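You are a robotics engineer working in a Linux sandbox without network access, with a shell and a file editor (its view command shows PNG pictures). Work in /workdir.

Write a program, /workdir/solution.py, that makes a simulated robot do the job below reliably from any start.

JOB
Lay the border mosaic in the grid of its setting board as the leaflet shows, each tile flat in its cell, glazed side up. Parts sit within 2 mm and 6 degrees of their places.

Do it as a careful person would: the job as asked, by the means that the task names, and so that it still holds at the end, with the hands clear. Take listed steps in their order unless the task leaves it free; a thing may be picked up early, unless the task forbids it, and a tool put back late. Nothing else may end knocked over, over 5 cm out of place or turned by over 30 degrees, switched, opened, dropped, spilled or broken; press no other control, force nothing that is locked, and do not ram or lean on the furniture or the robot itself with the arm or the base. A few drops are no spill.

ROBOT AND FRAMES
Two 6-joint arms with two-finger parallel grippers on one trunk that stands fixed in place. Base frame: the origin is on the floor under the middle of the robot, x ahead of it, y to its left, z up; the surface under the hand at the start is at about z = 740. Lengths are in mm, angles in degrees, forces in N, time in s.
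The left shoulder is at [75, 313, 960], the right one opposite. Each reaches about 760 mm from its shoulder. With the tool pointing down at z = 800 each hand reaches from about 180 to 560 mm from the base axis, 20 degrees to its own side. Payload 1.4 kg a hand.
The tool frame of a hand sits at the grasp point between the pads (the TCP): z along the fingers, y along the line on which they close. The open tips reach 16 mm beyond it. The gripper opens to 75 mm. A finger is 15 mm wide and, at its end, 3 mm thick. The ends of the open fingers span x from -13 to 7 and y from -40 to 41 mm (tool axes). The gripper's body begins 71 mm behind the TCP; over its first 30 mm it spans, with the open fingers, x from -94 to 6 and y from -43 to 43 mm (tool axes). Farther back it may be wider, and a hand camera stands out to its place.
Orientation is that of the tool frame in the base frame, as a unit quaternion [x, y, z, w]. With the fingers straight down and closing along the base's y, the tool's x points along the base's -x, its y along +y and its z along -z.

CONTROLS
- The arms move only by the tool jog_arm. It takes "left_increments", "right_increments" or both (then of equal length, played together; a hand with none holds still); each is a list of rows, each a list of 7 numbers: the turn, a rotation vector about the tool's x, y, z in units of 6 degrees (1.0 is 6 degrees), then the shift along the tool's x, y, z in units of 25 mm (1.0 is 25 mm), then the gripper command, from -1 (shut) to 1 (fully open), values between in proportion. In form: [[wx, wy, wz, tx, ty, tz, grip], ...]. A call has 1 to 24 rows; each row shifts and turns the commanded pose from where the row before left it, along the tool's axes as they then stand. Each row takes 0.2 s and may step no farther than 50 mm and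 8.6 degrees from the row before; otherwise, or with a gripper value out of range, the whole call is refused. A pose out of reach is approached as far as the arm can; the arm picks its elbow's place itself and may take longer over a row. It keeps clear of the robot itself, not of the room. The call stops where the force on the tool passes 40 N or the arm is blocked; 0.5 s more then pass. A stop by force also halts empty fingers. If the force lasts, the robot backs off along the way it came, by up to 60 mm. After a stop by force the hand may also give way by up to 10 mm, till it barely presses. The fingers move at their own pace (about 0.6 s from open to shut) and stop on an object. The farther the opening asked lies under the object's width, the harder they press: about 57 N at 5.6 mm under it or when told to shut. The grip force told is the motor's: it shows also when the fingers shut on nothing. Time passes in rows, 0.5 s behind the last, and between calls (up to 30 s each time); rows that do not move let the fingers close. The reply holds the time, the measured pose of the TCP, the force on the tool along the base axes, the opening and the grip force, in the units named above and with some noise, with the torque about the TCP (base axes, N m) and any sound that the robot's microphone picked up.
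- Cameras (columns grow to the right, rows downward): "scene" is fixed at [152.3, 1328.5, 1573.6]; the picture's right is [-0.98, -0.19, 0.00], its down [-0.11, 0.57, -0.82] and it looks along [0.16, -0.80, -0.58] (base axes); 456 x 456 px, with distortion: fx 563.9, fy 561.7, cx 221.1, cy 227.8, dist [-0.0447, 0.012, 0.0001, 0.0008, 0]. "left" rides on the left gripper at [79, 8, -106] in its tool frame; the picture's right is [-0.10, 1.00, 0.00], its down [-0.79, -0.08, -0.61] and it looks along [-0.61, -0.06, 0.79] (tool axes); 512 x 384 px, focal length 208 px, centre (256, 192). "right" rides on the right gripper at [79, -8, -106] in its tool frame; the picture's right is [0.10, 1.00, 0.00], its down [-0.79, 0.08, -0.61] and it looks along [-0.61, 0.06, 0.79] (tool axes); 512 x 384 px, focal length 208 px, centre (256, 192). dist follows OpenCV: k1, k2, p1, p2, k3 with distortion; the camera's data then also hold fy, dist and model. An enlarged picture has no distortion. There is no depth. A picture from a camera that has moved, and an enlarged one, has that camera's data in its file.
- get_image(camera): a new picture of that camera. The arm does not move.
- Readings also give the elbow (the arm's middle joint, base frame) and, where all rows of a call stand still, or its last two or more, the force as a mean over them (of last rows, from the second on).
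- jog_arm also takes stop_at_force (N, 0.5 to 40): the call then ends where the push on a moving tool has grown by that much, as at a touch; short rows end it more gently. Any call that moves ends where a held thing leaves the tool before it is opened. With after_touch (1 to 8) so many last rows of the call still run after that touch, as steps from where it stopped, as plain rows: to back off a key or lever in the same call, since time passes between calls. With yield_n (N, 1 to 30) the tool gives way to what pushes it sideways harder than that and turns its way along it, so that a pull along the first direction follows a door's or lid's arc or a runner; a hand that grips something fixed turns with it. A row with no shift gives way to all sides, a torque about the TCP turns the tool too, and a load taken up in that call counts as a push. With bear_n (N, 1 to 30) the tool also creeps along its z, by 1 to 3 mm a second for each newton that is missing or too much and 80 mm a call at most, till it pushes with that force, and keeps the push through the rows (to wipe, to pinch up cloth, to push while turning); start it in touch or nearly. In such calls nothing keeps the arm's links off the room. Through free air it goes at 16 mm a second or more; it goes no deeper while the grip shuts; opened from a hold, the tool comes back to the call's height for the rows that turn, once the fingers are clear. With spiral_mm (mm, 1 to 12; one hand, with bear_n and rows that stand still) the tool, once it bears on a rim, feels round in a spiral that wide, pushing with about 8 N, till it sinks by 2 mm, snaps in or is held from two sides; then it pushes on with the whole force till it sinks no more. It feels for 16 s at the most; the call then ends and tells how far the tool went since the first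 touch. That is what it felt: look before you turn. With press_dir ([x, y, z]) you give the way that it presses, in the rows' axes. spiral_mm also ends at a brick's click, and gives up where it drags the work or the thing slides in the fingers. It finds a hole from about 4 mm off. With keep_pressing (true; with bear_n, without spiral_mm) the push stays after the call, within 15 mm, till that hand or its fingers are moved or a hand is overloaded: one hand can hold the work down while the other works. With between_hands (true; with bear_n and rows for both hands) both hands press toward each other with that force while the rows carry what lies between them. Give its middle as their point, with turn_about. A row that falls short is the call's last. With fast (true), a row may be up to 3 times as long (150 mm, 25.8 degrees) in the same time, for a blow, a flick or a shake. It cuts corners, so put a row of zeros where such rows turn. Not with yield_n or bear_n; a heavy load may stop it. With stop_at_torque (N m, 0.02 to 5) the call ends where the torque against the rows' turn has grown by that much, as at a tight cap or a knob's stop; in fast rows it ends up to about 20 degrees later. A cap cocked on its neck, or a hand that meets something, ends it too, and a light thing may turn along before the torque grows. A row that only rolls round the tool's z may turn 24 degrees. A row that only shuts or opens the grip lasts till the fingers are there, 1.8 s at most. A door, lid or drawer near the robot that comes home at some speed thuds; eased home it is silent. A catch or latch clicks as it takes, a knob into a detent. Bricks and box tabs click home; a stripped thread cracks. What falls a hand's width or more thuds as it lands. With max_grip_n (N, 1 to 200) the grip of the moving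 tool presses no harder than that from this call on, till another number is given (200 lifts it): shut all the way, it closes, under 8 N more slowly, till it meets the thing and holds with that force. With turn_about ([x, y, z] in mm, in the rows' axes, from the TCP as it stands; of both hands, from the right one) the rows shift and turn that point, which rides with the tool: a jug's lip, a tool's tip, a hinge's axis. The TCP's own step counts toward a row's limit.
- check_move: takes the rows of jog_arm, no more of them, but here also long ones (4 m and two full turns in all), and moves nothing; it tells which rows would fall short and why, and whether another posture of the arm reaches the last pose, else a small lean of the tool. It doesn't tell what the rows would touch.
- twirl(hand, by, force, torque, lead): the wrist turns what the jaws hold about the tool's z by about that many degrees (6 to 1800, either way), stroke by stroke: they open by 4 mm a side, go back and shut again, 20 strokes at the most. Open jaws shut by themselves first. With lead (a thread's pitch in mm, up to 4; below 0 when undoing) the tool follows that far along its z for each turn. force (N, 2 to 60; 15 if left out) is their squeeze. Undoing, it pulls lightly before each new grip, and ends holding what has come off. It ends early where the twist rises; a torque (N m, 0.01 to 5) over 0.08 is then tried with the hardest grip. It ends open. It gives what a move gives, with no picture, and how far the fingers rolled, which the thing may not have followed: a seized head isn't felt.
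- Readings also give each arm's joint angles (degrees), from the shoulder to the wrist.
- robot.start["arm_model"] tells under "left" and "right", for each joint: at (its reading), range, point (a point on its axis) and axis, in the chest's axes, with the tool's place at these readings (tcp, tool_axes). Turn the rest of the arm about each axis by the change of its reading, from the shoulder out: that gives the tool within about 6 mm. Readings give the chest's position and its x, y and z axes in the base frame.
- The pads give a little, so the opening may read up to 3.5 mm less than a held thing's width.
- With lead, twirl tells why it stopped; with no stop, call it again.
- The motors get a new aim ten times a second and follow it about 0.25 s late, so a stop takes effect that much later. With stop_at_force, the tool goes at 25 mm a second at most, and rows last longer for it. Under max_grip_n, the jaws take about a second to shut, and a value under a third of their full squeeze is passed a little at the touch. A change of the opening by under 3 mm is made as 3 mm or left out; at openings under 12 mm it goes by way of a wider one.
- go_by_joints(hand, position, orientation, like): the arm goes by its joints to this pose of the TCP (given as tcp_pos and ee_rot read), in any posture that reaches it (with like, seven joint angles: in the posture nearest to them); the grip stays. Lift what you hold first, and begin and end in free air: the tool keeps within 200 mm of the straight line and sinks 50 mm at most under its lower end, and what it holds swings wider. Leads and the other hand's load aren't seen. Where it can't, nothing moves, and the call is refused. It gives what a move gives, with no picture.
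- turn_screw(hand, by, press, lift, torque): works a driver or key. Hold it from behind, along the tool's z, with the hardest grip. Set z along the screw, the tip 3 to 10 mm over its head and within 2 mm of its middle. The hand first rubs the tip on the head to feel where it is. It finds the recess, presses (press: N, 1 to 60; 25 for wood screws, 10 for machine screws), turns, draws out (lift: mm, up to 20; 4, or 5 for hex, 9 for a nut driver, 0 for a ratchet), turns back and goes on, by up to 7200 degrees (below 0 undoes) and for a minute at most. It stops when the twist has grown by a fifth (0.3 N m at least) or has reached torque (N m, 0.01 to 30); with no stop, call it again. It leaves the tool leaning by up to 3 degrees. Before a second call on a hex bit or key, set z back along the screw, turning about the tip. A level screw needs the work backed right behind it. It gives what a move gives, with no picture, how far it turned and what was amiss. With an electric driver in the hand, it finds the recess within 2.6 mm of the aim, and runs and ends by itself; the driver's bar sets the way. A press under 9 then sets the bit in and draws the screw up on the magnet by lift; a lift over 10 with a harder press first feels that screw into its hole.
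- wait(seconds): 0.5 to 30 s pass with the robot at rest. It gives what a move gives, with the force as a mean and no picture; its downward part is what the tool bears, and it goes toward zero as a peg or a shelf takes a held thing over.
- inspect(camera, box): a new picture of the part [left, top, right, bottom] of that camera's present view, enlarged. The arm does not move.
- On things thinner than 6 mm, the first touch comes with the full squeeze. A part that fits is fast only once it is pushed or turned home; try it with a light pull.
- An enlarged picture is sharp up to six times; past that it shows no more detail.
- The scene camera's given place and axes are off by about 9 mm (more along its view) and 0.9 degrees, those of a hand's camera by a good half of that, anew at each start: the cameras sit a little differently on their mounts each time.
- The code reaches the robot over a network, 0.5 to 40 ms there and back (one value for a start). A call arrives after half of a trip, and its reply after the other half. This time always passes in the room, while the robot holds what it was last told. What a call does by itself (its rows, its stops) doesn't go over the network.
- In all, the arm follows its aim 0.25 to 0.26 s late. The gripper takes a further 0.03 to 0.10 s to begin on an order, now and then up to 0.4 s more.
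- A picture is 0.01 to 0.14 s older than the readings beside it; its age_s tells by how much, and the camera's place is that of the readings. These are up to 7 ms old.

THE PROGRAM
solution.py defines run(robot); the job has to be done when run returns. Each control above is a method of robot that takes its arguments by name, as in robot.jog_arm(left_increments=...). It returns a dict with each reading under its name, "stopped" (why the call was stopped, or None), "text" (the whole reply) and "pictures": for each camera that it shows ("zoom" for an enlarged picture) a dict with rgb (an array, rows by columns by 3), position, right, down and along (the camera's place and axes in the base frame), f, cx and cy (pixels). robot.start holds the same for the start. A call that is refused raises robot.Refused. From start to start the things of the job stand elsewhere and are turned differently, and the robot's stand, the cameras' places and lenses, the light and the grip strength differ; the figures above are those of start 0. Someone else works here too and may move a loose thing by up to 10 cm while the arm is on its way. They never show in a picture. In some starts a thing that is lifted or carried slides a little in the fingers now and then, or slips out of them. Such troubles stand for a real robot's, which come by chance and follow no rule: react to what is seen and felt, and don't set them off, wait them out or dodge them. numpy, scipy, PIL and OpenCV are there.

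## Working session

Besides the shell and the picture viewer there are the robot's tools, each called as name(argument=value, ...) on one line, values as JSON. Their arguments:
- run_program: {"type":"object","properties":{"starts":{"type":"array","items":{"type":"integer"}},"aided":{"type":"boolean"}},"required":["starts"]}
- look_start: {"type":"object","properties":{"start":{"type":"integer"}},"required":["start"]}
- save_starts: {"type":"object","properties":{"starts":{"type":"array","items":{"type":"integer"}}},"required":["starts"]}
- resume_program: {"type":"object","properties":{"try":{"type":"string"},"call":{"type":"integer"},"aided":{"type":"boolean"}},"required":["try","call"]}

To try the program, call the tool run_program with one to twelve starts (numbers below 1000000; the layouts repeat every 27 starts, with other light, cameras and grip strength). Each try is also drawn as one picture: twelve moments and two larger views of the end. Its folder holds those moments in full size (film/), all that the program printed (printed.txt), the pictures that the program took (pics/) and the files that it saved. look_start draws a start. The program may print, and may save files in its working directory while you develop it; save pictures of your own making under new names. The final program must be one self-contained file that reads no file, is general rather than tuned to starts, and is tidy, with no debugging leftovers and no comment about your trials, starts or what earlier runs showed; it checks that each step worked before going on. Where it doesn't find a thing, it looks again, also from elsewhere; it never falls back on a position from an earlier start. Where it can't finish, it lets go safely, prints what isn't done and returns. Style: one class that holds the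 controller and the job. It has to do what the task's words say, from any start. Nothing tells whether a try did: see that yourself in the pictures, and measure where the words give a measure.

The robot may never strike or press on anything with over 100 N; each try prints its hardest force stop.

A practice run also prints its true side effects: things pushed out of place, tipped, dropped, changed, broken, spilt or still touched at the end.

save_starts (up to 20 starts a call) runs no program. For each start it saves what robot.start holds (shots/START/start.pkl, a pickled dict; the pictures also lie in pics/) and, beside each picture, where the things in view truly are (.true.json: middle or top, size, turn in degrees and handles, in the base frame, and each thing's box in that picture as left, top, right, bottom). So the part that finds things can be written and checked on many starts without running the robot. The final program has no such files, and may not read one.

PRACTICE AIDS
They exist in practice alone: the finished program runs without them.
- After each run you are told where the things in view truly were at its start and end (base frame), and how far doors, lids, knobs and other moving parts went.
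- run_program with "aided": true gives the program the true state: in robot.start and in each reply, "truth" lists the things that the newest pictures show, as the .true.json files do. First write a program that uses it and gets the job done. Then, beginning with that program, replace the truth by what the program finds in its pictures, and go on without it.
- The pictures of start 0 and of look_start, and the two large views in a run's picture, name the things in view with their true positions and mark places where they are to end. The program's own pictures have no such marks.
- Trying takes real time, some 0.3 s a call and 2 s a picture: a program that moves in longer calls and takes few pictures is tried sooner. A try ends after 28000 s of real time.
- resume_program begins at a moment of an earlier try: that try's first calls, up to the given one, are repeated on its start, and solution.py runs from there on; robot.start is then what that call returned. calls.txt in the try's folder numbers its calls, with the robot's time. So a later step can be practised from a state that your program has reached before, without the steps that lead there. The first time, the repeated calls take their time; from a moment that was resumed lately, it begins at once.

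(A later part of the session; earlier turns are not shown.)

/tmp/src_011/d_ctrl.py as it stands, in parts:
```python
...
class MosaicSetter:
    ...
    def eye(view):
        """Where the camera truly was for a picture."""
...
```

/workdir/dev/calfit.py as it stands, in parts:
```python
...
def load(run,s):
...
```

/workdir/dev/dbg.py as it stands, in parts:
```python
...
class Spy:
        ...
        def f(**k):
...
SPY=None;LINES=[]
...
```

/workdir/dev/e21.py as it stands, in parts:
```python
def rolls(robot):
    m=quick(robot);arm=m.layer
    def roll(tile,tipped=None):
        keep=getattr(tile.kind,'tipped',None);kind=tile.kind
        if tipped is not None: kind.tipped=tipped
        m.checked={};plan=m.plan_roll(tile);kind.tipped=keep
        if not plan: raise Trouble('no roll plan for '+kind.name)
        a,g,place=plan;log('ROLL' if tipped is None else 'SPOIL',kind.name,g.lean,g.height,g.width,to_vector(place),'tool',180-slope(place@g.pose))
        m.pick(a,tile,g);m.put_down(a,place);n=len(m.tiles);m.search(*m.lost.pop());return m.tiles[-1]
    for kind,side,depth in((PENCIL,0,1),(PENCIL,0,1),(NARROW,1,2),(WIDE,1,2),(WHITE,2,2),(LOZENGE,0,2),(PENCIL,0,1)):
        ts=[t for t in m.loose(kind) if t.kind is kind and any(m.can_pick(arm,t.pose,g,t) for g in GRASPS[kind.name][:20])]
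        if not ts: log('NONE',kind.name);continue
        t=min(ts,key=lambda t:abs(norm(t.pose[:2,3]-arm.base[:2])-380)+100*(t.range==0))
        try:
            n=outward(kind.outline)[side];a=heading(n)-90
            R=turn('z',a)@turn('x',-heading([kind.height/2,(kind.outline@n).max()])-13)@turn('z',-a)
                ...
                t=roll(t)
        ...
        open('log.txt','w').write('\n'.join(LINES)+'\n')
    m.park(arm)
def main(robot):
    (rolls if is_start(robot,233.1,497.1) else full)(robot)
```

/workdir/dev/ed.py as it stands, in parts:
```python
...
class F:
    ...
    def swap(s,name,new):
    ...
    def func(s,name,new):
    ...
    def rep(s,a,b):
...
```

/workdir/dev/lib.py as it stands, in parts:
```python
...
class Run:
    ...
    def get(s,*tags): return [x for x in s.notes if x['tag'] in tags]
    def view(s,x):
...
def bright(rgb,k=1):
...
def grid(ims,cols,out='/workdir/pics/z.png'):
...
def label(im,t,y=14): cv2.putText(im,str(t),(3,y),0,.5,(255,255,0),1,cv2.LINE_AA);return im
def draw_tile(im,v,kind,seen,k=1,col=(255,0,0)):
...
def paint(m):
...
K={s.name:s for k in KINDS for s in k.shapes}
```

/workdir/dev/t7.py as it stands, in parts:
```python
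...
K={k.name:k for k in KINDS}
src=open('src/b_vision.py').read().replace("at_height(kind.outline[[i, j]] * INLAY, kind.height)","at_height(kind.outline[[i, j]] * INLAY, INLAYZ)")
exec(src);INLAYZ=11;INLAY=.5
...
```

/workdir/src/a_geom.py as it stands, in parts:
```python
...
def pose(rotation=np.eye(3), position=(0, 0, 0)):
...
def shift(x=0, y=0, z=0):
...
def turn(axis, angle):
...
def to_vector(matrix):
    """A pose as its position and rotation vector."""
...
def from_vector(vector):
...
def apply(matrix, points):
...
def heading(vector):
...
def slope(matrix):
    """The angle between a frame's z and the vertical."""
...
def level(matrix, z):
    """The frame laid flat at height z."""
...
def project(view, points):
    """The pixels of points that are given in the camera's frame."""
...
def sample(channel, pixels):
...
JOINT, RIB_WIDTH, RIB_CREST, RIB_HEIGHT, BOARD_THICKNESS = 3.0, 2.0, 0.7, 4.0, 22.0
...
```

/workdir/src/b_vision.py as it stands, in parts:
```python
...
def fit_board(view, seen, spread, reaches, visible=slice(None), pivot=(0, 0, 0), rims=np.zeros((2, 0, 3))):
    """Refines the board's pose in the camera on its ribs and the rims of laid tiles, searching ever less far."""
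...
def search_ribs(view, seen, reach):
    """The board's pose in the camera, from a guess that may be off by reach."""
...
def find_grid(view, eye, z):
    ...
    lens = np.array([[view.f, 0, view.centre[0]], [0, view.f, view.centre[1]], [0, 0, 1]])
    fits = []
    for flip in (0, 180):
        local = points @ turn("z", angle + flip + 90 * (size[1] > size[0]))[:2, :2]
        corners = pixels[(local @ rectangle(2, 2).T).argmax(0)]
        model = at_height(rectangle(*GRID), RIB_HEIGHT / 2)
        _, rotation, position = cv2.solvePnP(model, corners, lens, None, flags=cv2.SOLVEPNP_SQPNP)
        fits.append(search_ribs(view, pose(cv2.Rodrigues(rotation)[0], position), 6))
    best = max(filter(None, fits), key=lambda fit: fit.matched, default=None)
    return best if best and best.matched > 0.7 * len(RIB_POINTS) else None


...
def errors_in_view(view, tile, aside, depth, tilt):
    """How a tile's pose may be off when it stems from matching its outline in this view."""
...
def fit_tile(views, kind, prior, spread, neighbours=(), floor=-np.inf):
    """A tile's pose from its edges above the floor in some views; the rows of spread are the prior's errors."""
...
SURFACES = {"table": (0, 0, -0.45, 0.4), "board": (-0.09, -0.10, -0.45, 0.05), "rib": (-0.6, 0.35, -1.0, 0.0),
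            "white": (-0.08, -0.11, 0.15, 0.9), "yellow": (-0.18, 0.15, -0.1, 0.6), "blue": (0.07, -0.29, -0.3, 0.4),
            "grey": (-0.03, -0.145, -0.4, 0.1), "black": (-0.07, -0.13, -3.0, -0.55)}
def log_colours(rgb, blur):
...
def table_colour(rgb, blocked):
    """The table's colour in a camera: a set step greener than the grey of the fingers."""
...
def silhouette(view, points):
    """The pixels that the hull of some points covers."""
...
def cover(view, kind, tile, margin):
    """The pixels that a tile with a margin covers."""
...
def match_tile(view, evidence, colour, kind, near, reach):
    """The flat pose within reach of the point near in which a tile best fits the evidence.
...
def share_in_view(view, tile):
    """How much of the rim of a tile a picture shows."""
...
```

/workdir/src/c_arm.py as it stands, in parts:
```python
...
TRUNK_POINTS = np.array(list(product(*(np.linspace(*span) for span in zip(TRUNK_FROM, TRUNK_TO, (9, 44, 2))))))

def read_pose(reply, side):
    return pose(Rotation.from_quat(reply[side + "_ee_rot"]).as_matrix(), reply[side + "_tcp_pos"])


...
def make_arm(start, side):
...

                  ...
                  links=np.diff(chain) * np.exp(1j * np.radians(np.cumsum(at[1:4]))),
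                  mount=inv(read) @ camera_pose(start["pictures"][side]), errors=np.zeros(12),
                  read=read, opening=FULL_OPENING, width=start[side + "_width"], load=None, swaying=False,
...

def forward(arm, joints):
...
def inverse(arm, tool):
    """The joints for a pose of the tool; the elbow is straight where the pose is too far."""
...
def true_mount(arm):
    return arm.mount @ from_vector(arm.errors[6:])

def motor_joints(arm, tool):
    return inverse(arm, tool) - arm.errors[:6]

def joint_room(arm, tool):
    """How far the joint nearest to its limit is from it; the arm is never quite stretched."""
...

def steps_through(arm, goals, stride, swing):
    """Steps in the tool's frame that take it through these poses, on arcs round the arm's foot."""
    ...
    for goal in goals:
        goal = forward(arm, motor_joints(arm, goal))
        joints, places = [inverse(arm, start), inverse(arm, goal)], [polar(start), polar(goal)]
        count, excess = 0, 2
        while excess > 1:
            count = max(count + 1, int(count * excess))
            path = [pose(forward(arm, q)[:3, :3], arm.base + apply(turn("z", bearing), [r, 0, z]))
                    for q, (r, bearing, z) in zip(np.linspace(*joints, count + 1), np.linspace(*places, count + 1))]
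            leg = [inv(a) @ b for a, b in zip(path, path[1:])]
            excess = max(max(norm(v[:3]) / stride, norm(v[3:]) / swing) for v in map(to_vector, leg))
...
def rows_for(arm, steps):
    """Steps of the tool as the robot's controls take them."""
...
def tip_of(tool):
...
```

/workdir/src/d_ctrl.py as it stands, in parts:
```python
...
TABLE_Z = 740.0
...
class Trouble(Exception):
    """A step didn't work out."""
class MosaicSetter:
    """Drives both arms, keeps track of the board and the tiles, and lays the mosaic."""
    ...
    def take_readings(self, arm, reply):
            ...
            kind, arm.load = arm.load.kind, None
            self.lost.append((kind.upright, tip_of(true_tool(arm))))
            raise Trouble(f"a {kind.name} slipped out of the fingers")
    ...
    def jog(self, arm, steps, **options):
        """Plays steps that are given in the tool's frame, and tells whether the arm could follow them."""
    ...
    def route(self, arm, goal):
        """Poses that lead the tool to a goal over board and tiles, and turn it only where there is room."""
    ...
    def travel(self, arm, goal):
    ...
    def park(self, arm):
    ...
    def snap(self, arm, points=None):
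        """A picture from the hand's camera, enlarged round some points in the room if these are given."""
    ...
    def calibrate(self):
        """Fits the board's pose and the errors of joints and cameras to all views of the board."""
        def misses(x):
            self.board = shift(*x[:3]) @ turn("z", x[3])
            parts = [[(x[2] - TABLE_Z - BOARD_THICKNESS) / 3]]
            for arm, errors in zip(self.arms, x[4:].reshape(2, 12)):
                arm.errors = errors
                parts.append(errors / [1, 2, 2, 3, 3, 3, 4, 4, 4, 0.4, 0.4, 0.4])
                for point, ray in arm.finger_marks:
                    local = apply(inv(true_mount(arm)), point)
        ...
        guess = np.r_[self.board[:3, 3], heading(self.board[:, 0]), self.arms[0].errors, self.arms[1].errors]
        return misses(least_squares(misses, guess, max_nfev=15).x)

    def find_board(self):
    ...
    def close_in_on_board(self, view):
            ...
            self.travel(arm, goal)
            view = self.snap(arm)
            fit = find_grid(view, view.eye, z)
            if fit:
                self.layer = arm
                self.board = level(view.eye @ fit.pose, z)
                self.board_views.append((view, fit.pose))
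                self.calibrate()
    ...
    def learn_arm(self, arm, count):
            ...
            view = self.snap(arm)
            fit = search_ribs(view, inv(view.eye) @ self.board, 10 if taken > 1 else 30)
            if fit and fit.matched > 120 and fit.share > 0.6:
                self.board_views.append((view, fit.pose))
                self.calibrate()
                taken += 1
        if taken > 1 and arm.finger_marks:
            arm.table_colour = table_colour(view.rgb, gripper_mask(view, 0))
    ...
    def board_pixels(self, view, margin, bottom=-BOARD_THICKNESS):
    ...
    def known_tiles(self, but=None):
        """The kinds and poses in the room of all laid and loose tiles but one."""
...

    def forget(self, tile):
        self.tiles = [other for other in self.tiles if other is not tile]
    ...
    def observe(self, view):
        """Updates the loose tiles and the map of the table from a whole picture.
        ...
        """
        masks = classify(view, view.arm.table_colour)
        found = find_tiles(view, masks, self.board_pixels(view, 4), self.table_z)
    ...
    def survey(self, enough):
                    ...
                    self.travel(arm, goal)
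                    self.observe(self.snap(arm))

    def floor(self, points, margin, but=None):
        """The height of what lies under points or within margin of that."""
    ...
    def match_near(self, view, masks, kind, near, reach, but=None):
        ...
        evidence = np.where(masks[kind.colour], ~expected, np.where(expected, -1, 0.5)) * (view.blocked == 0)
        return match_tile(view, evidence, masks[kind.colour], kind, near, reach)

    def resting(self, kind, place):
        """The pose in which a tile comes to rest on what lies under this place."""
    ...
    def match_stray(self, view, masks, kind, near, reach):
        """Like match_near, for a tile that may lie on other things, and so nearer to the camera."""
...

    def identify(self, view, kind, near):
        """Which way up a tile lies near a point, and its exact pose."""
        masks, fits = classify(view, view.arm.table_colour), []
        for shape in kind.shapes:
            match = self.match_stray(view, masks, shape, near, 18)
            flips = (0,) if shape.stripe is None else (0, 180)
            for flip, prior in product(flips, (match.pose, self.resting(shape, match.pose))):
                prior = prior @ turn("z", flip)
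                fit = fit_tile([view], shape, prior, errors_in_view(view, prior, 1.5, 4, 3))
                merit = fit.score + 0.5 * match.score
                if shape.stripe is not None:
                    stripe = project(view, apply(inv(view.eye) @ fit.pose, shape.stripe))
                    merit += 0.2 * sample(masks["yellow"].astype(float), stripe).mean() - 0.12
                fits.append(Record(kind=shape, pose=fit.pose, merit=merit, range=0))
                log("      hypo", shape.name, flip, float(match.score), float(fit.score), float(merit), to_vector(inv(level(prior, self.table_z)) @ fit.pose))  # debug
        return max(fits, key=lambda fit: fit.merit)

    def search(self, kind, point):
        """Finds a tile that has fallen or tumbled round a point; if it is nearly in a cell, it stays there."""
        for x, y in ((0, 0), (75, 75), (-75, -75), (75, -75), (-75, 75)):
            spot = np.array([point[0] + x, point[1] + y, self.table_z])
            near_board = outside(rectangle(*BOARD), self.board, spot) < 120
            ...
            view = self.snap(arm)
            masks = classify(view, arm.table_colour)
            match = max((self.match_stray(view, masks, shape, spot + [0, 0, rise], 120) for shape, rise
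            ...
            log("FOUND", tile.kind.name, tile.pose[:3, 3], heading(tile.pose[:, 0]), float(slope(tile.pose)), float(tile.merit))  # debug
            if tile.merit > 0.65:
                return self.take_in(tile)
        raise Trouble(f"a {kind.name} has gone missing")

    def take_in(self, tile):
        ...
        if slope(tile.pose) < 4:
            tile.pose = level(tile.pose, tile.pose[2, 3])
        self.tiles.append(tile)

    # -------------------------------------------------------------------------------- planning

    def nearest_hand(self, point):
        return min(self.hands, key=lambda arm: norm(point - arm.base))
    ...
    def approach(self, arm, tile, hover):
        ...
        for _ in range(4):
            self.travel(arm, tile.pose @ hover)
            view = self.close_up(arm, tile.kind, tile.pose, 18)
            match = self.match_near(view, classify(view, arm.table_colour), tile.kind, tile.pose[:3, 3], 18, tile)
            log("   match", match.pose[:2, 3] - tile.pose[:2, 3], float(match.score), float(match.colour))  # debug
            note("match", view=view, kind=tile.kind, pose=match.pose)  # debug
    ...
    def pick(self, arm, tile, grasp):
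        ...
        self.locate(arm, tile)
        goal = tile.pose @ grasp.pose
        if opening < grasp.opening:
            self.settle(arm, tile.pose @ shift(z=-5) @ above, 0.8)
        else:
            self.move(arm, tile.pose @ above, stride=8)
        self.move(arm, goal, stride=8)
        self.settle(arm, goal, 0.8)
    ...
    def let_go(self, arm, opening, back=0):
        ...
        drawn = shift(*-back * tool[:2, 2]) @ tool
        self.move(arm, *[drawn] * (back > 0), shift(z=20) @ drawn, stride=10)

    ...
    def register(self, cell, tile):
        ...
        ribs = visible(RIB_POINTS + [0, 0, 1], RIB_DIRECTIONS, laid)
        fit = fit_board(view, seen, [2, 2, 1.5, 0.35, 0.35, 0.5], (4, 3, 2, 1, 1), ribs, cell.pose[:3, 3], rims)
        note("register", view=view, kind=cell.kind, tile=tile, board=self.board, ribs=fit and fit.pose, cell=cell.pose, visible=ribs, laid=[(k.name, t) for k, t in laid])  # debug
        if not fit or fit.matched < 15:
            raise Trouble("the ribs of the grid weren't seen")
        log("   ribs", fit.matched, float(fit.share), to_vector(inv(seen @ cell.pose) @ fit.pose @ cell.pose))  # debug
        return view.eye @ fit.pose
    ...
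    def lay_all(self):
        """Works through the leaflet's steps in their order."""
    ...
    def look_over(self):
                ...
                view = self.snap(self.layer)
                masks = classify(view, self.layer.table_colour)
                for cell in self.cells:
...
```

```bash
cd /workdir && cp -r src /tmp/src_v2 && cat > /tmp/p.py <<'E'
exec(open('dev/ed.py').read())
with F('src/c_arm.py') as f:
    f.rep('''

def read_pose(''','''
# How far an arm's readings are off, as a rule and beyond that: its joints, its camera's mount, the trunk's tilt.
USUAL_ERRORS = np.array([0, 0.8, 0, 0, 0, 0] + [0, 0, 0, 0, 0, 0] + [0, -1.0])
ERROR_SIZES = np.array([1, 1, 1, 3, 3, 3] + [4, 4, 4, 0.4, 0.4, 0.4] + [0.4, 0.5])


def read_pose(''')
    f.rep("errors=np.zeros(12),","errors=USUAL_ERRORS,")
    f.func('true_tool','''
def trunk_tilt(arm):
    return shift(*arm.base) @ from_vector([0, 0, 0, *arm.errors[12:], 0]) @ shift(*-arm.base)


def true_tool(arm, read=None):
    """Where the tool truly is when the motors read this pose."""
    return trunk_tilt(arm) @ forward(arm, inverse(arm, arm.read if read is None else read) + arm.errors[:6])
''')
    f.rep("from_vector(arm.errors[6:])","from_vector(arm.errors[6:12])")
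    f.rep("return inverse(arm, tool) - arm.errors[:6]","return inverse(arm, inv(trunk_tilt(arm)) @ tool) - arm.errors[:6]")
    f.rep('''def steps_through(''','''def within_limits(arm, read):
    """The pose at the same place, turned as far as it takes to keep the wrist's joints off their limits."""
    for _ in range(4):
        joints = inverse(arm, read)
        wrist = np.clip(joints, arm.limits[:, 0] + 1.5, arm.limits[:, 1] - 1.5)[3:]
        if (wrist == joints[3:]).all():
            break
        read = pose(forward(arm, np.r_[joints[:3], wrist])[:3, :3], read[:3, 3])
    return read


def steps_through(''')
    f.rep("goal = forward(arm, motor_joints(arm, goal))","goal = within_limits(arm, forward(arm, motor_joints(arm, goal)))")
    f.rep('''            leg = [inv(a)''','''            path[1:-1] = [within_limits(arm, read) for read in path[1:-1]]
            leg = [inv(a)''')
    f.rep("        while excess > 1:\n","        while excess > 1 and count < 200:\n")
with F('src/b_vision.py') as f:
    f.func('classify','''
def classify(view, board):
    """A mask for each kind of surface, in the light that the table and the bare board show nearby."""
    colours = log_colours(view.rgb, 0.7 * np.sqrt(view.f / 208)) - view.arm.table_colour.astype(np.float32)
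    misfits = [(colours[..., 0] - a) ** 2 + (colours[..., 1] - b) ** 2 for a, b, _, _ in SURFACES.values()]
    ground = green = (misfits[0] < 0.04 ** 2) & (view.blocked == 0) & ~board
    for _ in range(4 if board.any() else 1):
        lit = np.dstack([ground * (colours[..., 2] + 0.2 * board), ground]).astype(np.float32)
        small = cv2.resize(lit, None, fx=0.125, fy=0.125, interpolation=cv2.INTER_AREA)
        light, weight = cv2.resize(cv2.GaussianBlur(small, (0, 0), view.f / 80), green.shape[::-1]).transpose(2, 0, 1)
        light = colours[..., 2] - light / (weight + 0.01)
        nearest = np.argmin([misfit + ((light - np.clip(light, *surface[2:])) / 3) ** 2
                             for misfit, surface in zip(misfits, SURFACES.values())], axis=0)
        masks = {name: (nearest == i) & (view.blocked == 0) for i, name in enumerate(SURFACES)}
        ground = green | masks["board"] & board
    return masks
''')
with F('src/d_ctrl.py') as f:
    f.rep('''            parts = [[(x[2] - TABLE_Z - BOARD_THICKNESS) / 3]]
            for arm, errors in zip(self.arms, x[4:].reshape(2, 12)):
                arm.errors = errors
                parts.append(errors / [1, 2, 2, 3, 3, 3, 4, 4, 4, 0.4, 0.4, 0.4])
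''','''            left, right = x[4:].reshape(2, -1)
            parts = [[(x[2] - TABLE_Z - BOARD_THICKNESS) / 4], (left - right)[12:] / 0.3]
            for arm, errors in zip(self.arms, (left, right)):
                arm.errors = errors
                parts.append((errors - USUAL_ERRORS) / ERROR_SIZES)
''')
    f.rep('''        return misses(least_squares(misses, guess, max_nfev=15).x)
''','''        misses(least_squares(misses, guess, max_nfev=8).x)

    def learn_from(self, view, reach):
        """Calibrates with a whole picture if it shows enough of the grid, and tells whether it does."""
        fit = search_ribs(view, inv(view.eye) @ self.board, reach)
        if not fit or fit.matched < 200 or fit.share < 0.6:
            return False
        self.board_views.append((view, fit.pose))
        self.calibrate()
        view.eye = true_tool(view.arm, view.read) @ true_mount(view.arm)
        return True
''')
    f.rep('''            fit = search_ribs(view, inv(view.eye) @ self.board, 10 if taken > 1 else 30)
            if fit and fit.matched > 120 and fit.share > 0.6:
                self.board_views.append((view, fit.pose))
                self.calibrate()
                taken += 1
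''','''            taken += self.learn_from(view, 10 if taken > 1 else 30)
''')
    f.rep('''                    self.observe(self.snap(arm))

    def floor''','''                    view = self.snap(arm)
                    if self.surveys == 1:
                        self.learn_from(view, 14)
                    self.observe(view)

    def floor''')
    f.rep('''    def forget(self, tile):''','''    def surfaces(self, view):
        bare_board = self.board_pixels(view, -2, 0)
        for kind, place in self.known_tiles():
            bare_board &= ~cover(view, kind, place, 2)
        return classify(view, bare_board)

    def forget(self, tile):''')
    f.s=f.s.replace("classify(view, view.arm.table_colour)","self.surfaces(view)").replace("classify(view, arm.table_colour)","self.surfaces(view)").replace("classify(view, self.layer.table_colour)","self.surfaces(view)")
    f.rep("*[drawn] * (back > 0), shift","*[drawn] * bool(back), shift")
E
python3 /tmp/p.py
cat >> dev/lib.py <<'E'
_view=Run.view
def _v(s,x):
    d=x['view'] if 'view' in x else x
    if len(d['errors'])==12: d['errors']=np.r_[d['errors'],0,0]
    v=_view(s,x);v.blocked=v.blocked|silhouette(v,TRUNK_POINTS);return v
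Run.view=_v
def log(*a): pass
def note(*a,**k): pass
exec(compile(open('/workdir/src/d_ctrl.py').read(),'d_ctrl','exec'))
def setter(R,x):
    m=MosaicSetter(Record(start=R.start));m.arms=[R.arms['left'],R.arms['right']];m.hands=m.arms[:];m.layer=m.arms[0]
    m.board,m.map,m.relief=x['board'],x['map'],x['relief'].astype(float)
    for c,t in zip(m.cells,x['cells']): c.tile=t
    m.tiles=[Record(kind=K[k],pose=p,range=300) for k,p in x['tiles']]
    for a,c in zip(m.arms,x['colours']): a.table_colour=c
    return m
E
cat > dev/t26.py <<'E'
exec(open('dev/lib.py').read())
R=Run(sys.argv[1]);ns=[int(a) for a in sys.argv[2:]]
ims=[]
for x in R.get('search','identify'):
    if x['n'] in ns:
        v=R.view(x);k=1;im=bright(v.rgb,k);m=setter(R,x)
        draw_tile(im,v,K[x['shape']],inv(v.eye)@x['pose'],k)
        t=time.time();ims+= [label(im,f"{x['tag']} {x['n']} {x['shape']}"),paint(m.surfaces(v))];print(time.time()-t)
grid(ims,4)
E
python3 dev/t26.py 021_start10 777 781 784 788 864 893 896 942; grep -h " ribs " runs/019_start4/log.txt runs/021_start10/log.txt | awk '{print $5}' | sort -n | awk '{a[NR]=$1} END{for(i=1;i<=NR;i+=6) printf "%s ",a[i]}'
```

```text
0.06845903396606445
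0.05352616310119629
0.04955720901489258
0.05102348327636719
0.046735525131225586
0.04781484603881836
0.04663896560668945
0.04499173164367676
ribs ribs ribs 0.16 0.28 0.42 0.43 0.49 0.55 0.58 0.60 0.64 0.64 0.66 0.67 0.68 0.69 0.73 0.75 0.77 0.80 0.81 0.83 0.85 0.86 0.87 0.87 0.87 0.88 0.88 0.89 0.89 0.90 0.91 0.91 0.92 0.93 0.94 0.94 0.96 0.96 0.96 0.98 0.98 1.00 
```

View /workdir/pics/z.png

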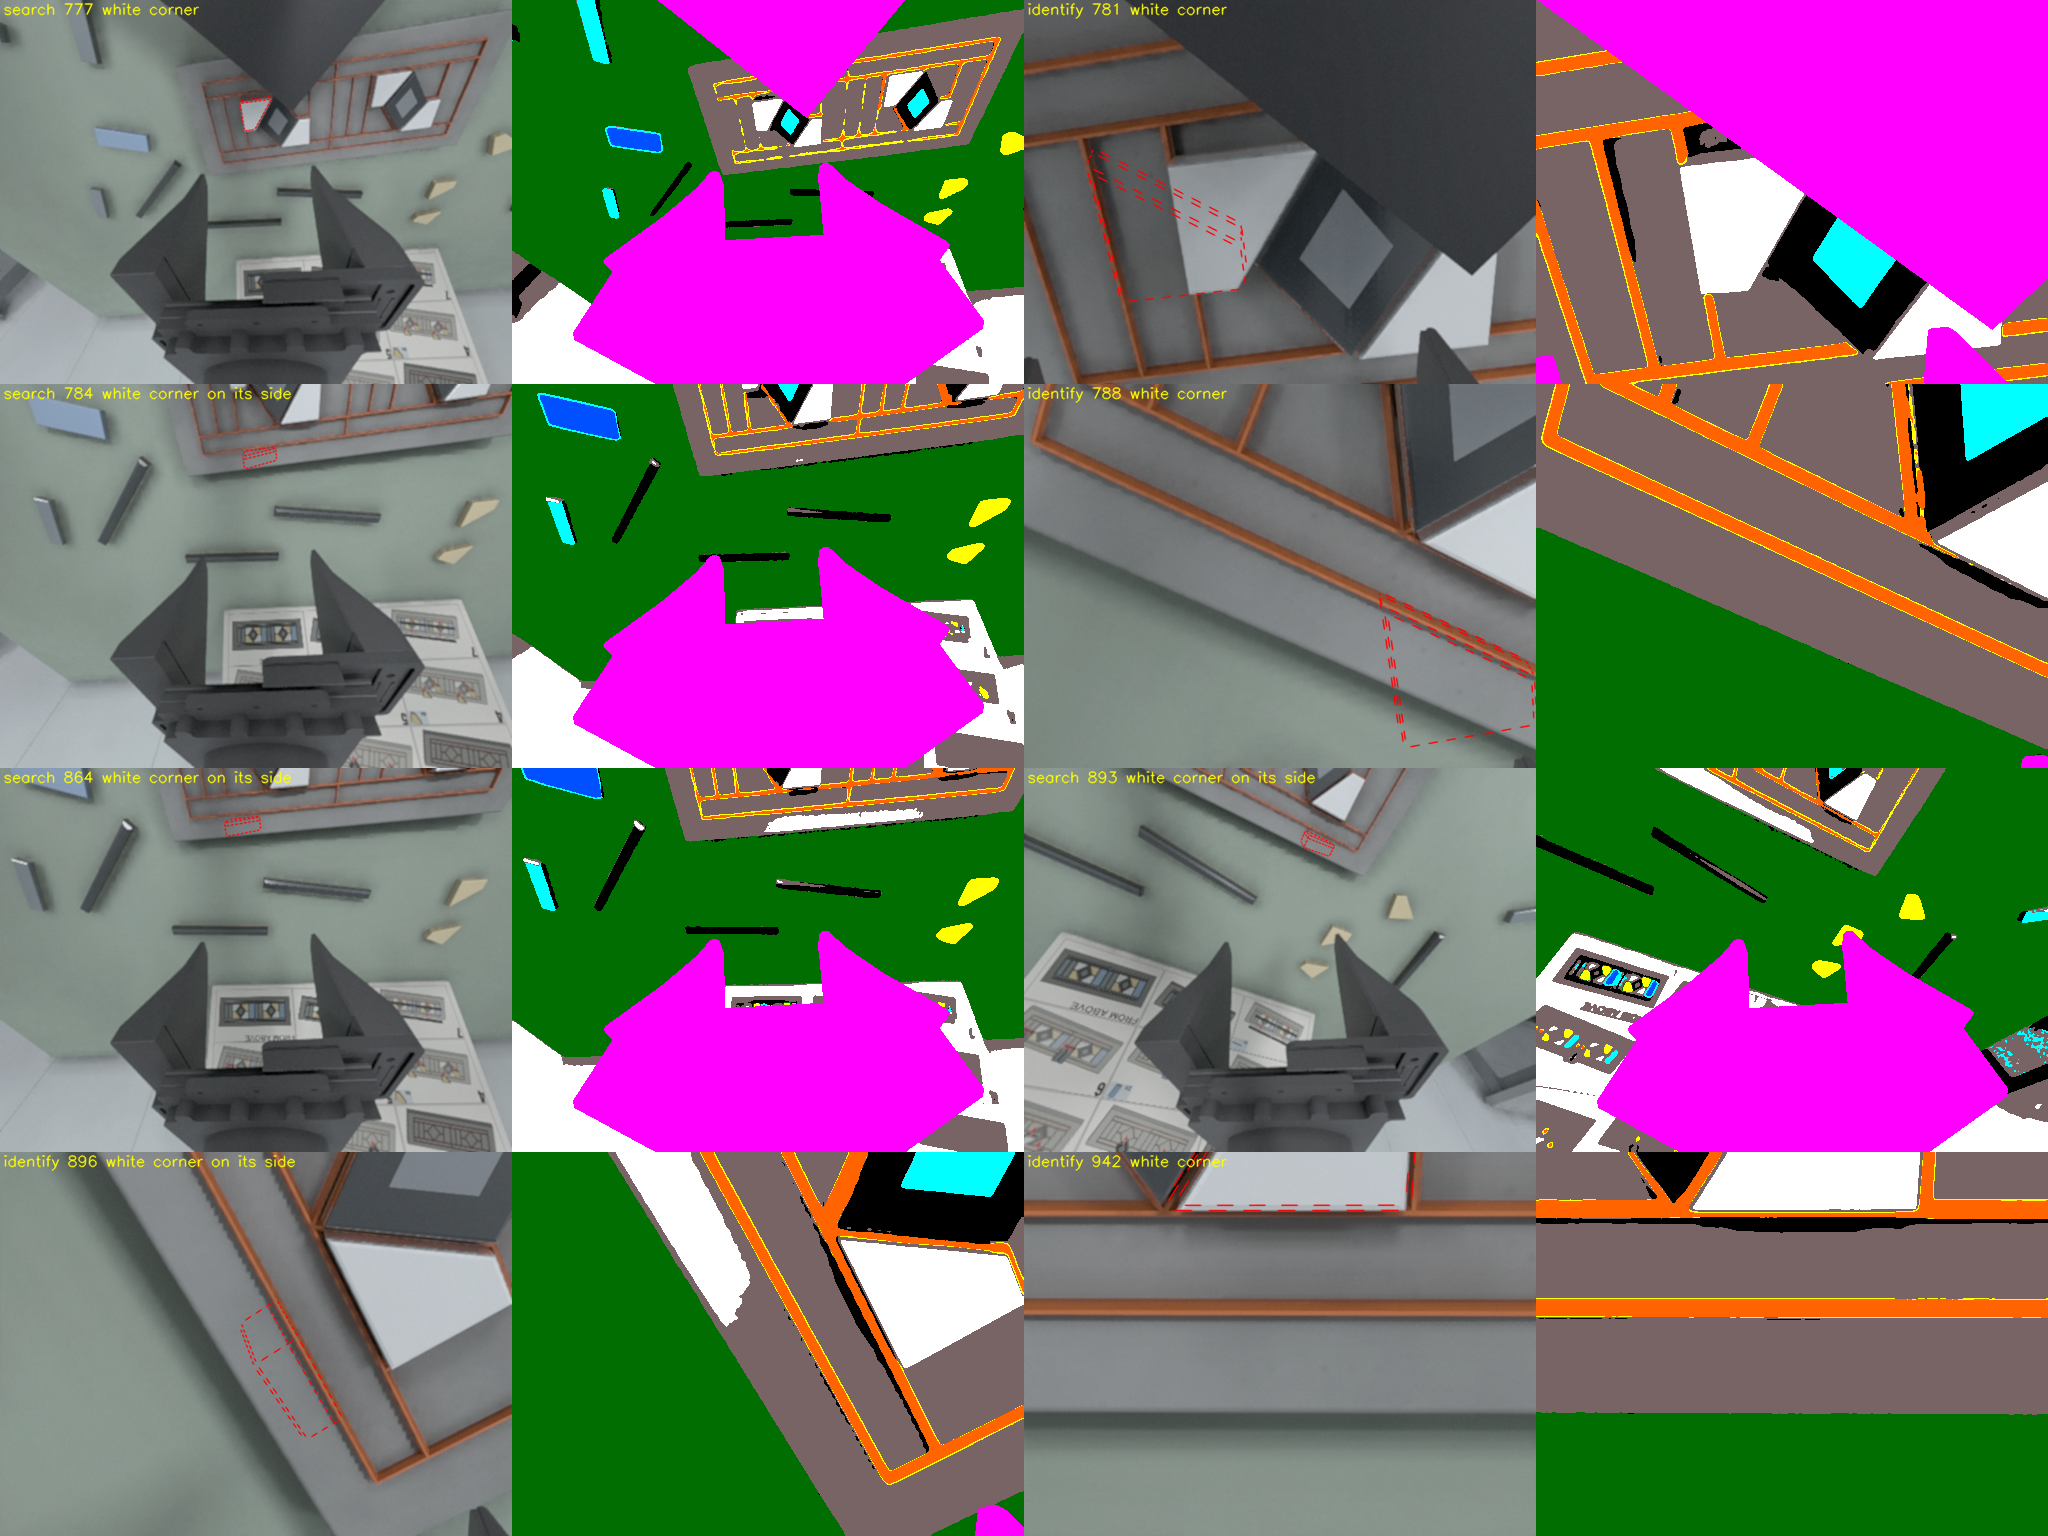

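```bash
cd /workdir && cat > /tmp/p.py <<'E'
exec(open('dev/ed.py').read())
with F('src/b_vision.py') as f:
    f.func('classify','''
def local_level(view, brightness, ground):
    """The brightness of the ground round each pixel."""
    usual = np.median(brightness[ground]) if ground.any() else 0
    lit = np.dstack([ground * (brightness - usual), ground]).astype(np.float32)
    small = cv2.resize(lit, None, fx=0.125, fy=0.125, interpolation=cv2.INTER_AREA)
    light, weight = cv2.resize(cv2.GaussianBlur(small, (0, 0), view.f / 80), ground.shape[::-1]).transpose(2, 0, 1)
    return usual + light / (weight + 0.01)


def classify(view, board, taken):
    """A mask for each kind of surface, in the light that the table or the board shows where no tile has taken it."""
    colours = log_colours(view.rgb, 0.7 * np.sqrt(view.f / 208)) - view.arm.table_colour.astype(np.float32)
    misfits = [(colours[..., 0] - a) ** 2 + (colours[..., 1] - b) ** 2 for a, b, _, _ in SURFACES.values()]
    brightness, shown = colours[..., 2], view.blocked == 0
    on_table = local_level(view, brightness, (misfits[0] < 0.04 ** 2) & shown & ~board)
    ground = bare = board & shown & ~taken
    if bare.any():
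        ground = bare & (misfits[1] < 0.05 ** 2) & (abs(brightness - np.median(brightness[bare])) < 0.15)
    for _ in range(3 if bare.any() else 1):
        light = brightness - np.where(board & ground.any(), local_level(view, brightness, ground) + 0.12, on_table)
        nearest = np.argmin([misfit + ((light - np.clip(light, *surface[2:])) / 3) ** 2
                             for misfit, surface in zip(misfits, SURFACES.values())], axis=0)
        masks = {name: (nearest == i) & shown for i, name in enumerate(SURFACES)}
        ground = masks["board"] & bare
    return masks
''')
with F('src/d_ctrl.py') as f:
    f.swap('surfaces','''
    def surfaces(self, view):
        taken = [cover(view, kind, place, 2) for kind, place in self.known_tiles()]
        return classify(view, self.board_pixels(view, 0, 0), np.any(taken, axis=0))
''')
    f.swap('identify','''
    def identify(self, view, kind, near):
        """Which way up a tile lies near a point, and its exact pose."""
        masks, fits = self.surfaces(view), []
        for shape in kind.shapes:
            match = self.match_stray(view, masks, shape, near, 18)
            flips = (0,) if shape.stripe is None else (0, 180)
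            for flip, prior in product(flips, (match.pose, self.resting(shape, match.pose))):
                prior = prior @ turn("z", flip)
                fit = fit_tile([view], shape, prior, errors_in_view(view, prior, 1.5, 4, 3), self.known_tiles())
                tile = Record(kind=shape, pose=fit.pose, range=0)
                afloat = abs(fit.pose[2, 3] - self.resting(shape, fit.pose)[2, 3])
                tile.merit = (fit.score + 0.5 * match.score + 0.25 * min(match.colour, 0.7)
                              - max(afloat - 6, 0) / 20 - max(0.6 - share_in_view(view, tile), 0))
                if shape.stripe is not None:
                    stripe = project(view, apply(inv(view.eye) @ fit.pose, shape.stripe))
                    tile.merit += 0.2 * sample(masks["yellow"].astype(float), stripe).mean() - 0.12
                fits.append(tile)
                log("      hypo", shape.name, flip, float(match.score), float(match.colour), float(fit.score), float(afloat), float(tile.merit), to_vector(inv(level(prior, self.table_z)) @ fit.pose))  # debug
        return max(fits, key=lambda tile: tile.merit)
''')
    f.rep('''        for x, y in ((0, 0), (75, 75), (-75, -75), (75, -75), (-75, 75)):
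''','''        ruled_out = []
        for x, y in ((0, 0), (75, 75), (-75, -75), (75, -75), (-75, 75)):
''')
    f.rep('''            view = self.snap(arm)
            masks = self.surfaces(view)
            match = max(''','''            view = self.snap(arm)
            for match in ruled_out:
                view.blocked |= cover(view, match.kind, match.pose, 2)
            masks = self.surfaces(view)
            match = max(''')
    f.rep('''            if tile.merit > 0.65:
                return self.take_in(tile)
''','''            if tile.merit > 0.85:
                return self.take_in(tile)
            if match.score < 0.75:
                ruled_out.append(match)
''')
    f.rep('''            tile.pose = level(tile.pose, tile.pose[2, 3])
        self.tiles.append(tile)
''','''            tile.pose = level(tile.pose, tile.pose[2, 3])
        lowest = apply(tile.pose, tile.kind.foot)[:, 2].min()
        if lowest < self.table_z + 8:
            tile.pose = shift(z=self.table_z - lowest) @ tile.pose
        self.tiles.append(tile)
''')
    f.rep('''            self.travel(arm, tile.pose @ hover)
            view''','''            self.travel(arm, tile.pose @ hover)
            if tile.pose[2, 3] > self.table_z + 10:
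                return
            view''')
    f.rep('''        goal = tile.pose @ grasp.pose
        if opening''','''        goal = tile.pose @ grasp.pose
        if joint_room(arm, goal) < 2:
            tile.pose, tile.range = shift(z=max(self.table_z - tile.pose[2, 3], 0)) @ tile.pose, 0
            self.failed_picks.pop()
            raise Trouble(f"the {tile.kind.name} needs another grasp")
        if opening''')
    f.rep('''        fit = fit_board(view, seen, [2, 2, 1.5, 0.35, 0.35, 0.5], (4, 3, 2, 1, 1), ribs, cell.pose[:3, 3], rims)
''','''        fits = []
        for x, y in product((0, -4, 4), repeat=2):
            fits.append(fit_board(view, seen @ shift(x, y), [2, 2, 1.5, 0.35, 0.35, 0.5], (4, 3, 2, 1, 1), ribs,
                                  cell.pose[:3, 3], rims))
            if fits[-1] and fits[-1].share > 0.6:
                break
        fit = max(filter(None, fits), key=lambda fit: fit.matched, default=None)
''')
    f.rep("if not fit or fit.matched < 15:","if not fit or fit.matched < 15 or fit.share < 0.25:")
    f.rep('float(fit.share), to_vector','float(fit.share), len(fits), to_vector')
E
python3 /tmp/p.py; python3 dev/t26.py 021_start10 777 781 784 788 864 893 896 942
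cat > dev/t29.py <<'E'
exec(open('dev/lib.py').read())
R=Run(sys.argv[1]);ns=[int(a) for a in sys.argv[2:]]
if ns:
    def log(*a): print(*[f'{x:.2f}' if isinstance(x,float) else x for x in a])
for x in R.get('identify'):
    if x['n'] in ns or not ns:
        v=R.view(x);m=setter(R,x);t=m.identify(v,K[x['kind']],x['near']);print(x['n'],t.kind.name,t.pose[:3,3],'%.0f %.0f %.2f'%(heading(t.pose[:,0]),slope(t.pose),t.merit),'| was',x['shape'],flush=True)
E
python3 dev/t29.py 021_start10
```

```text
0.05706381797790527
0.04912614822387695
0.046651363372802734
0.048071861267089844
0.0453951358795166
0.04504823684692383
0.04764294624328613
0.044261932373046875
168 lozenge upside down [-66.8  924.13 741.02] 40 3 0.57 | was lozenge upside down
174 lozenge upside down [-81.21 908.58 743.44] 38 4 0.70 | was lozenge upside down
195 lozenge [-31.46 775.81 746.23] 163 3 1.16 | was lozenge
388 white corner [620.68 349.37 731.7 ] 157 1 1.23 | was white corner
412 white corner [503.85 376.24 730.17] 152 2 1.19 | was white corner
435 white corner [506.46 410.91 730.29] 151 2 1.22 | was white corner
459 white corner [462.5  423.99 730.97] 148 1 1.24 | was white corner
484 white corner [417.25 436.48 731.95] 145 1 1.30 | was white corner
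508 white corner [376.2  446.86 732.64] 142 1 1.23 | was white corner
781 white corner [202.07 421.7  761.17] -47 4 1.06 | was white corner
788 white corner upside down [219.91 474.87 767.45] 81 23 0.20 | was white corner
812 white corner [202.87 423.2  759.92] -46 6 1.13 | was white corner on its side
818 white corner [271.43 534.18 744.22] -94 36 0.22 | was white corner on its side
861 white corner [ 70.2  458.02 739.03] -56 1 0.73 | was white corner upside down
868 white corner upside down [246.26 468.85 765.97] 83 3 0.15 | was white corner
875 white corner [202.28 423.45 761.58] -46 7 1.13 | was white corner
883 white corner on its side [118.76 474.96 764.33] 131 1 0.20 | was white corner
890 white corner upside down [ 97.35 475.39 767.38] 134 4 0.27 | was white corner
896 white corner [ 95.4  584.19 772.38] 134 1 0.97 | was white corner on its side
916 white corner upside down [178.14 522.47 764.04] 113 3 0.13 | was white corner upside down
922 white corner upside down [ 75.6  644.96 754.29] 6 5 0.31 | was white corner on its side
929 white corner on its side [ 96.36 491.95 765.53] -46 1 0.34 | was white corner
936 white corner [202.59 424.01 760.52] -46 7 1.18 | was white corner
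942 white corner [ 98.26 585.27 771.29] -95 1 0.40 | was white corner
961 white corner upside down [ 97.55 556.03 772.63] 39 1 0.35 | was white corner upside down
967 white corner [ 97.7  584.67 778.8 ] 134 2 0.99 | was white corner on its side
992 white corner upside down [179.02 533.86 755.78] -136 1 0.30 | was white corner upside down
998 white corner [ 75.91 645.78 761.18] -0 4 0.19 | was white corner on its side
1023 white corner [321.93 769.2  744.67] 73 4 0.66 | was white corner
1030 white corner [222.63 891.98 744.85] 68 3 0.56 | was white corner
1036 white corner [ 96.04 581.55 770.53] 38 3 0.46 | was white corner upside down
1042 white corner [403.64 682.34 738.63] 77 1 0.71 | was white corner
1048 white corner [248.15 855.72 744.11] 86 2 0.56 | was white corner upside down
1087 white corner upside down [ 58.62 455.94 738.08] -37 2 0.51 | was white corner upside down
1095 white corner [254.31 466.26 766.54] 81 4 0.37 | was white corner
1102 white corner [201.91 422.39 762.44] -46 7 1.20 | was white corner
1110 white corner on its side [105.01 482.8  766.06] -45 2 0.36 | was white corner on its side
1117 white corner on its side [ 86.45 512.1  763.09] -37 32 0.40 | was white corner
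1124 white corner [ 95.72 584.04 772.11] 134 2 0.97 | was white corner on its side
1143 white corner upside down [152.31 556.5  763.64] 98 2 0.40 | was white corner on its side
1149 white corner [231.21 596.06 751.37] -103 39 0.39 | was white corner
1156 white corner on its side [111.47 475.65 766.87] -46 2 0.28 | was white corner
1164 white corner [192.23 479.53 769.06] 133 4 1.03 | was white corner
1200 white corner upside down [113.96 443.75 761.7 ] -36 1 0.56 | was white corner on its side
1208 white corner [243.01 474.12 765.5 ] 80 1 0.16 | was white corner
1215 white corner [202.55 423.59 761.22] -46 10 1.16 | was white corner
1222 white corner on its side [ 79.36 505.72 768.96] -66 1 0.41 | was white corner
1261 white corner [ 57.43 459.96 738.43] -54 4 0.72 | was white corner
1268 white corner [243.58 463.43 761.01] -45 5 0.42 | was white corner on its side
1275 white corner [201.1  423.07 762.71] -46 8 1.19 | was white corner upside down
1283 white corner on its side [116.77 472.96 763.91] -65 3 0.41 | was white corner
```

View /workdir/pics/z.png

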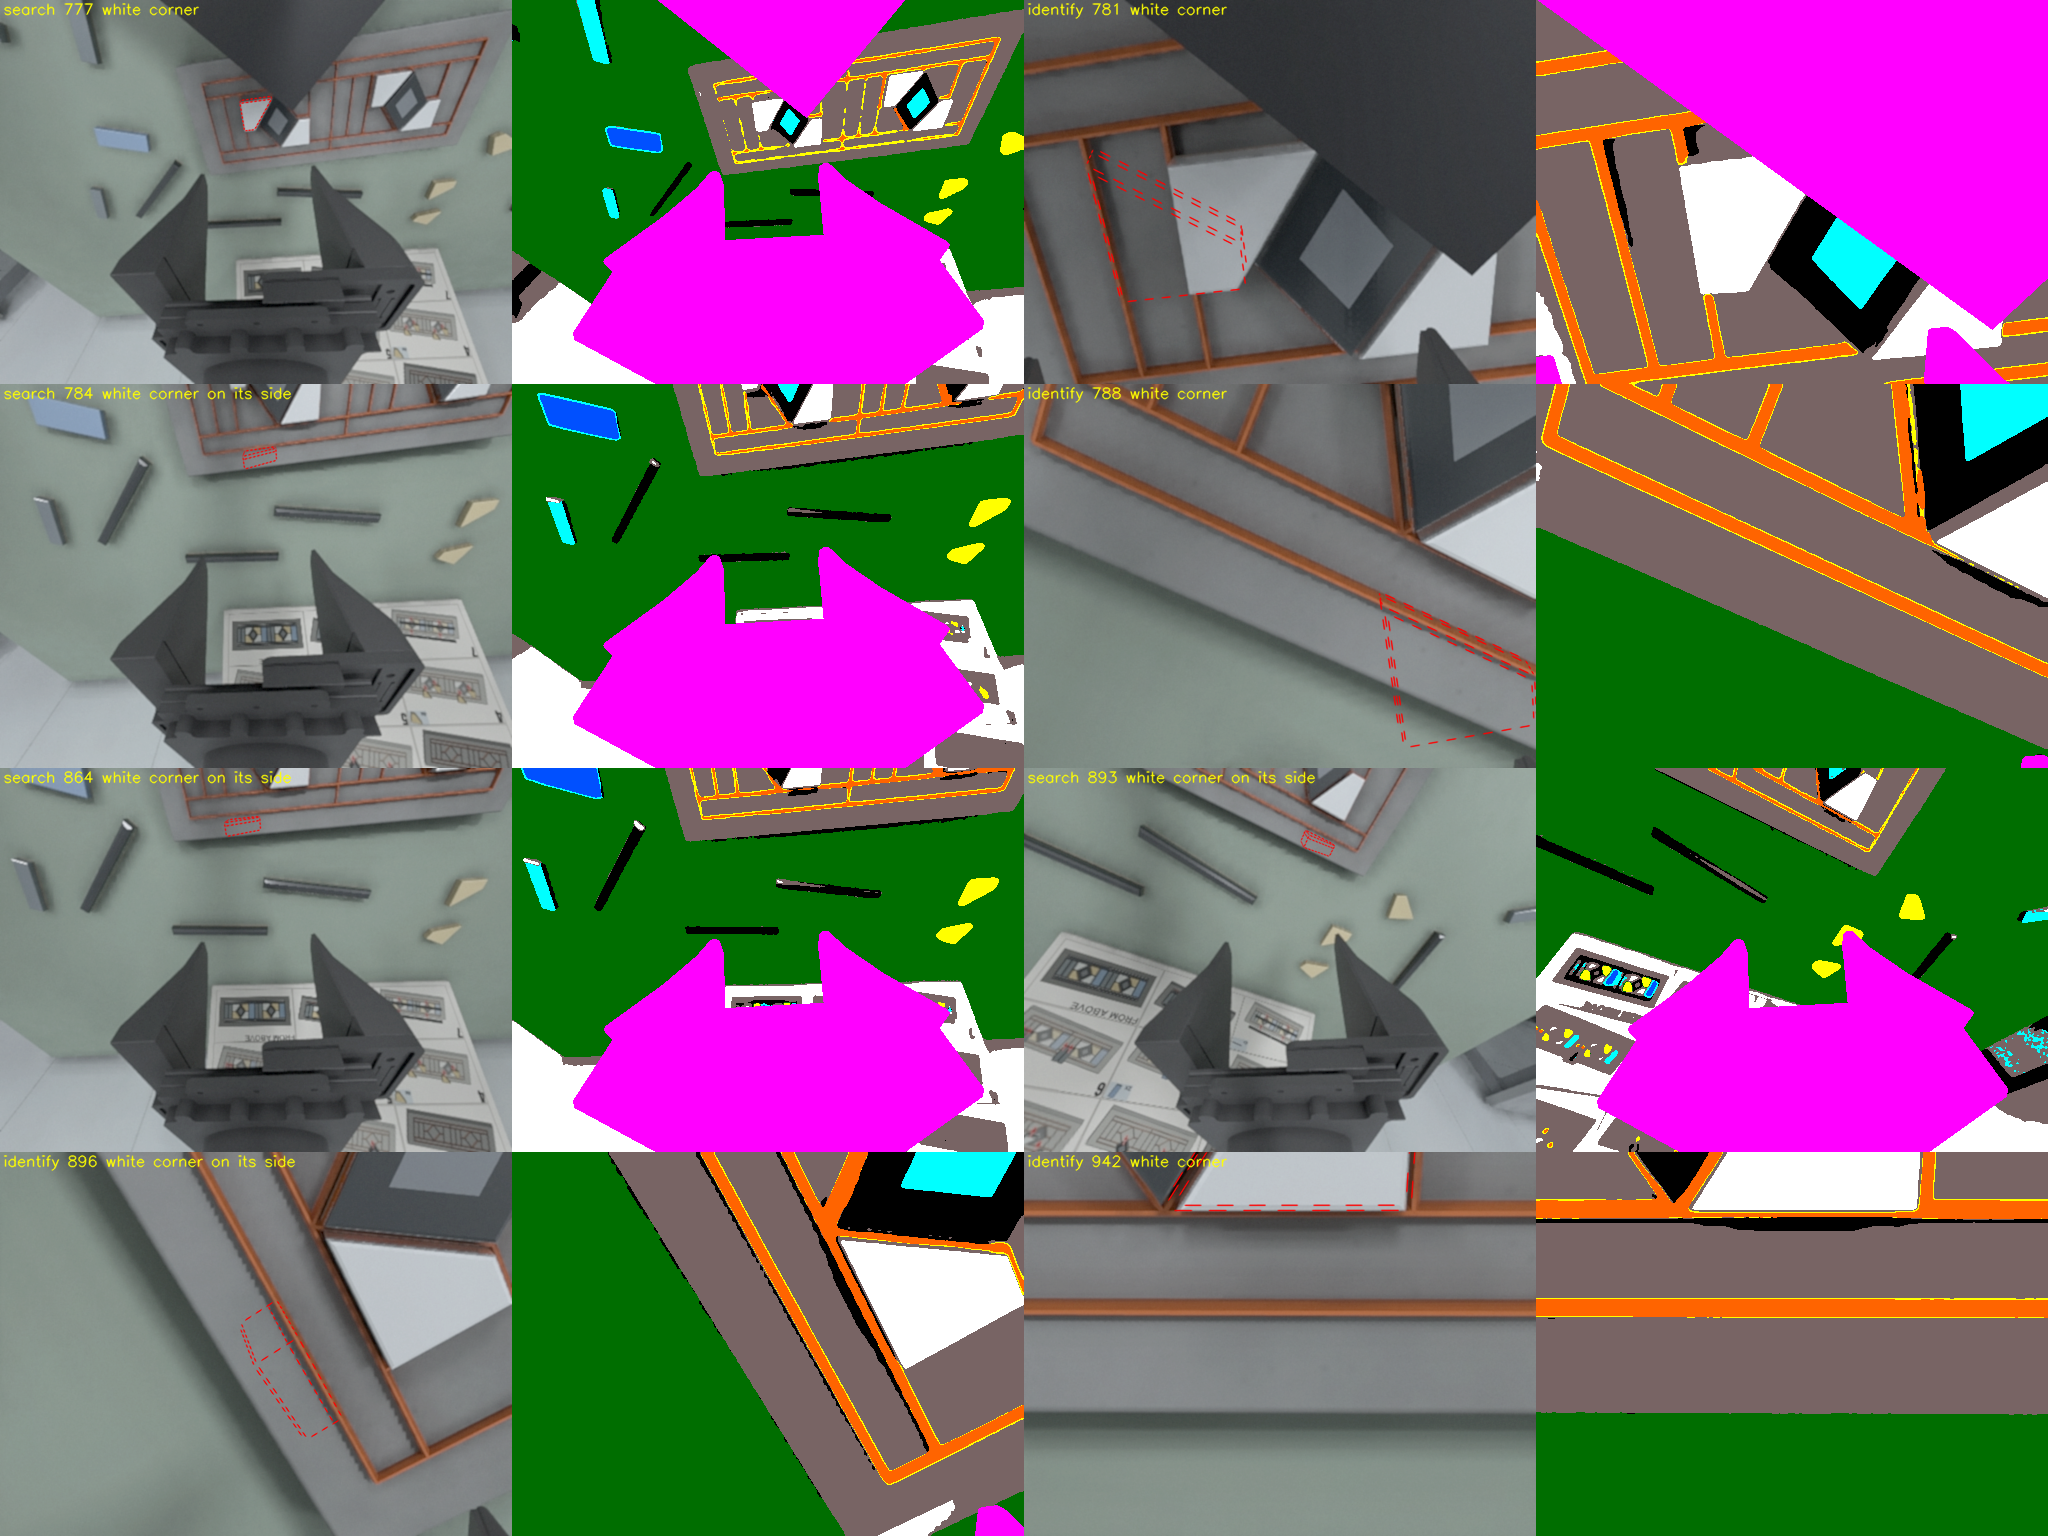

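```bash
cd /workdir && cat > /tmp/p.py <<'E'
exec(open('dev/ed.py').read())
with F('src/d_ctrl.py') as f:
    f.rep("return match_tile(view, evidence, masks[kind.colour], kind, near, reach)","return match_tile(view, evidence, masks[kind.colour] & ~expected, kind, near, reach)")
E
python3 /tmp/p.py
cat >> dev/dbg.py <<'E'
def with_drops(chance,seed,limit=1e9):
    rng=np.random.default_rng(seed);_travel=MosaicSetter.travel;last=[False]
    def travel(self,arm,goal):
        if SPY.n>limit: raise SystemError('limit')
        if arm.load and not last[0] and arm.load.kind is arm.load.kind.upright and rng.random()<chance(arm.load.kind):
            steps=steps_through(arm,self.route(arm,goal),30,8.4);k=int(len(steps)*(1-rng.random()**2*.8))
            self.jog(arm,steps[:max(k-2,1)]);kind=arm.load.kind
            arm.opening=min(arm.width+8,75);SPY.jog_arm(**rows_for(arm,steps[max(k-2,1):k+1]));arm.opening=0
            r=SPY.jog_arm(**rows_for(arm,[np.eye(4)]));last[0]=True
            log('DROP',kind.name,tip_of(true_tool(arm,read_pose(r,arm.side))),'in board',apply(inv(self.board),tip_of(true_tool(arm,read_pose(r,arm.side)))))
            self.take_readings(arm,r)
        if arm.load: last[0]=False
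        _travel(self,arm,goal)
    MosaicSetter.travel=travel
E
python3 - <<'E'
s=open('/workdir/dev/e21.py').read()
s=s.replace("    m.park(arm)\n","    with_drops(lambda k:1,1,1500);m.lay_all()\n")
open('/workdir/dev/e22.py','w').write(s)
E
./build.sh dev/e22.py
```

```text
(no output)
```

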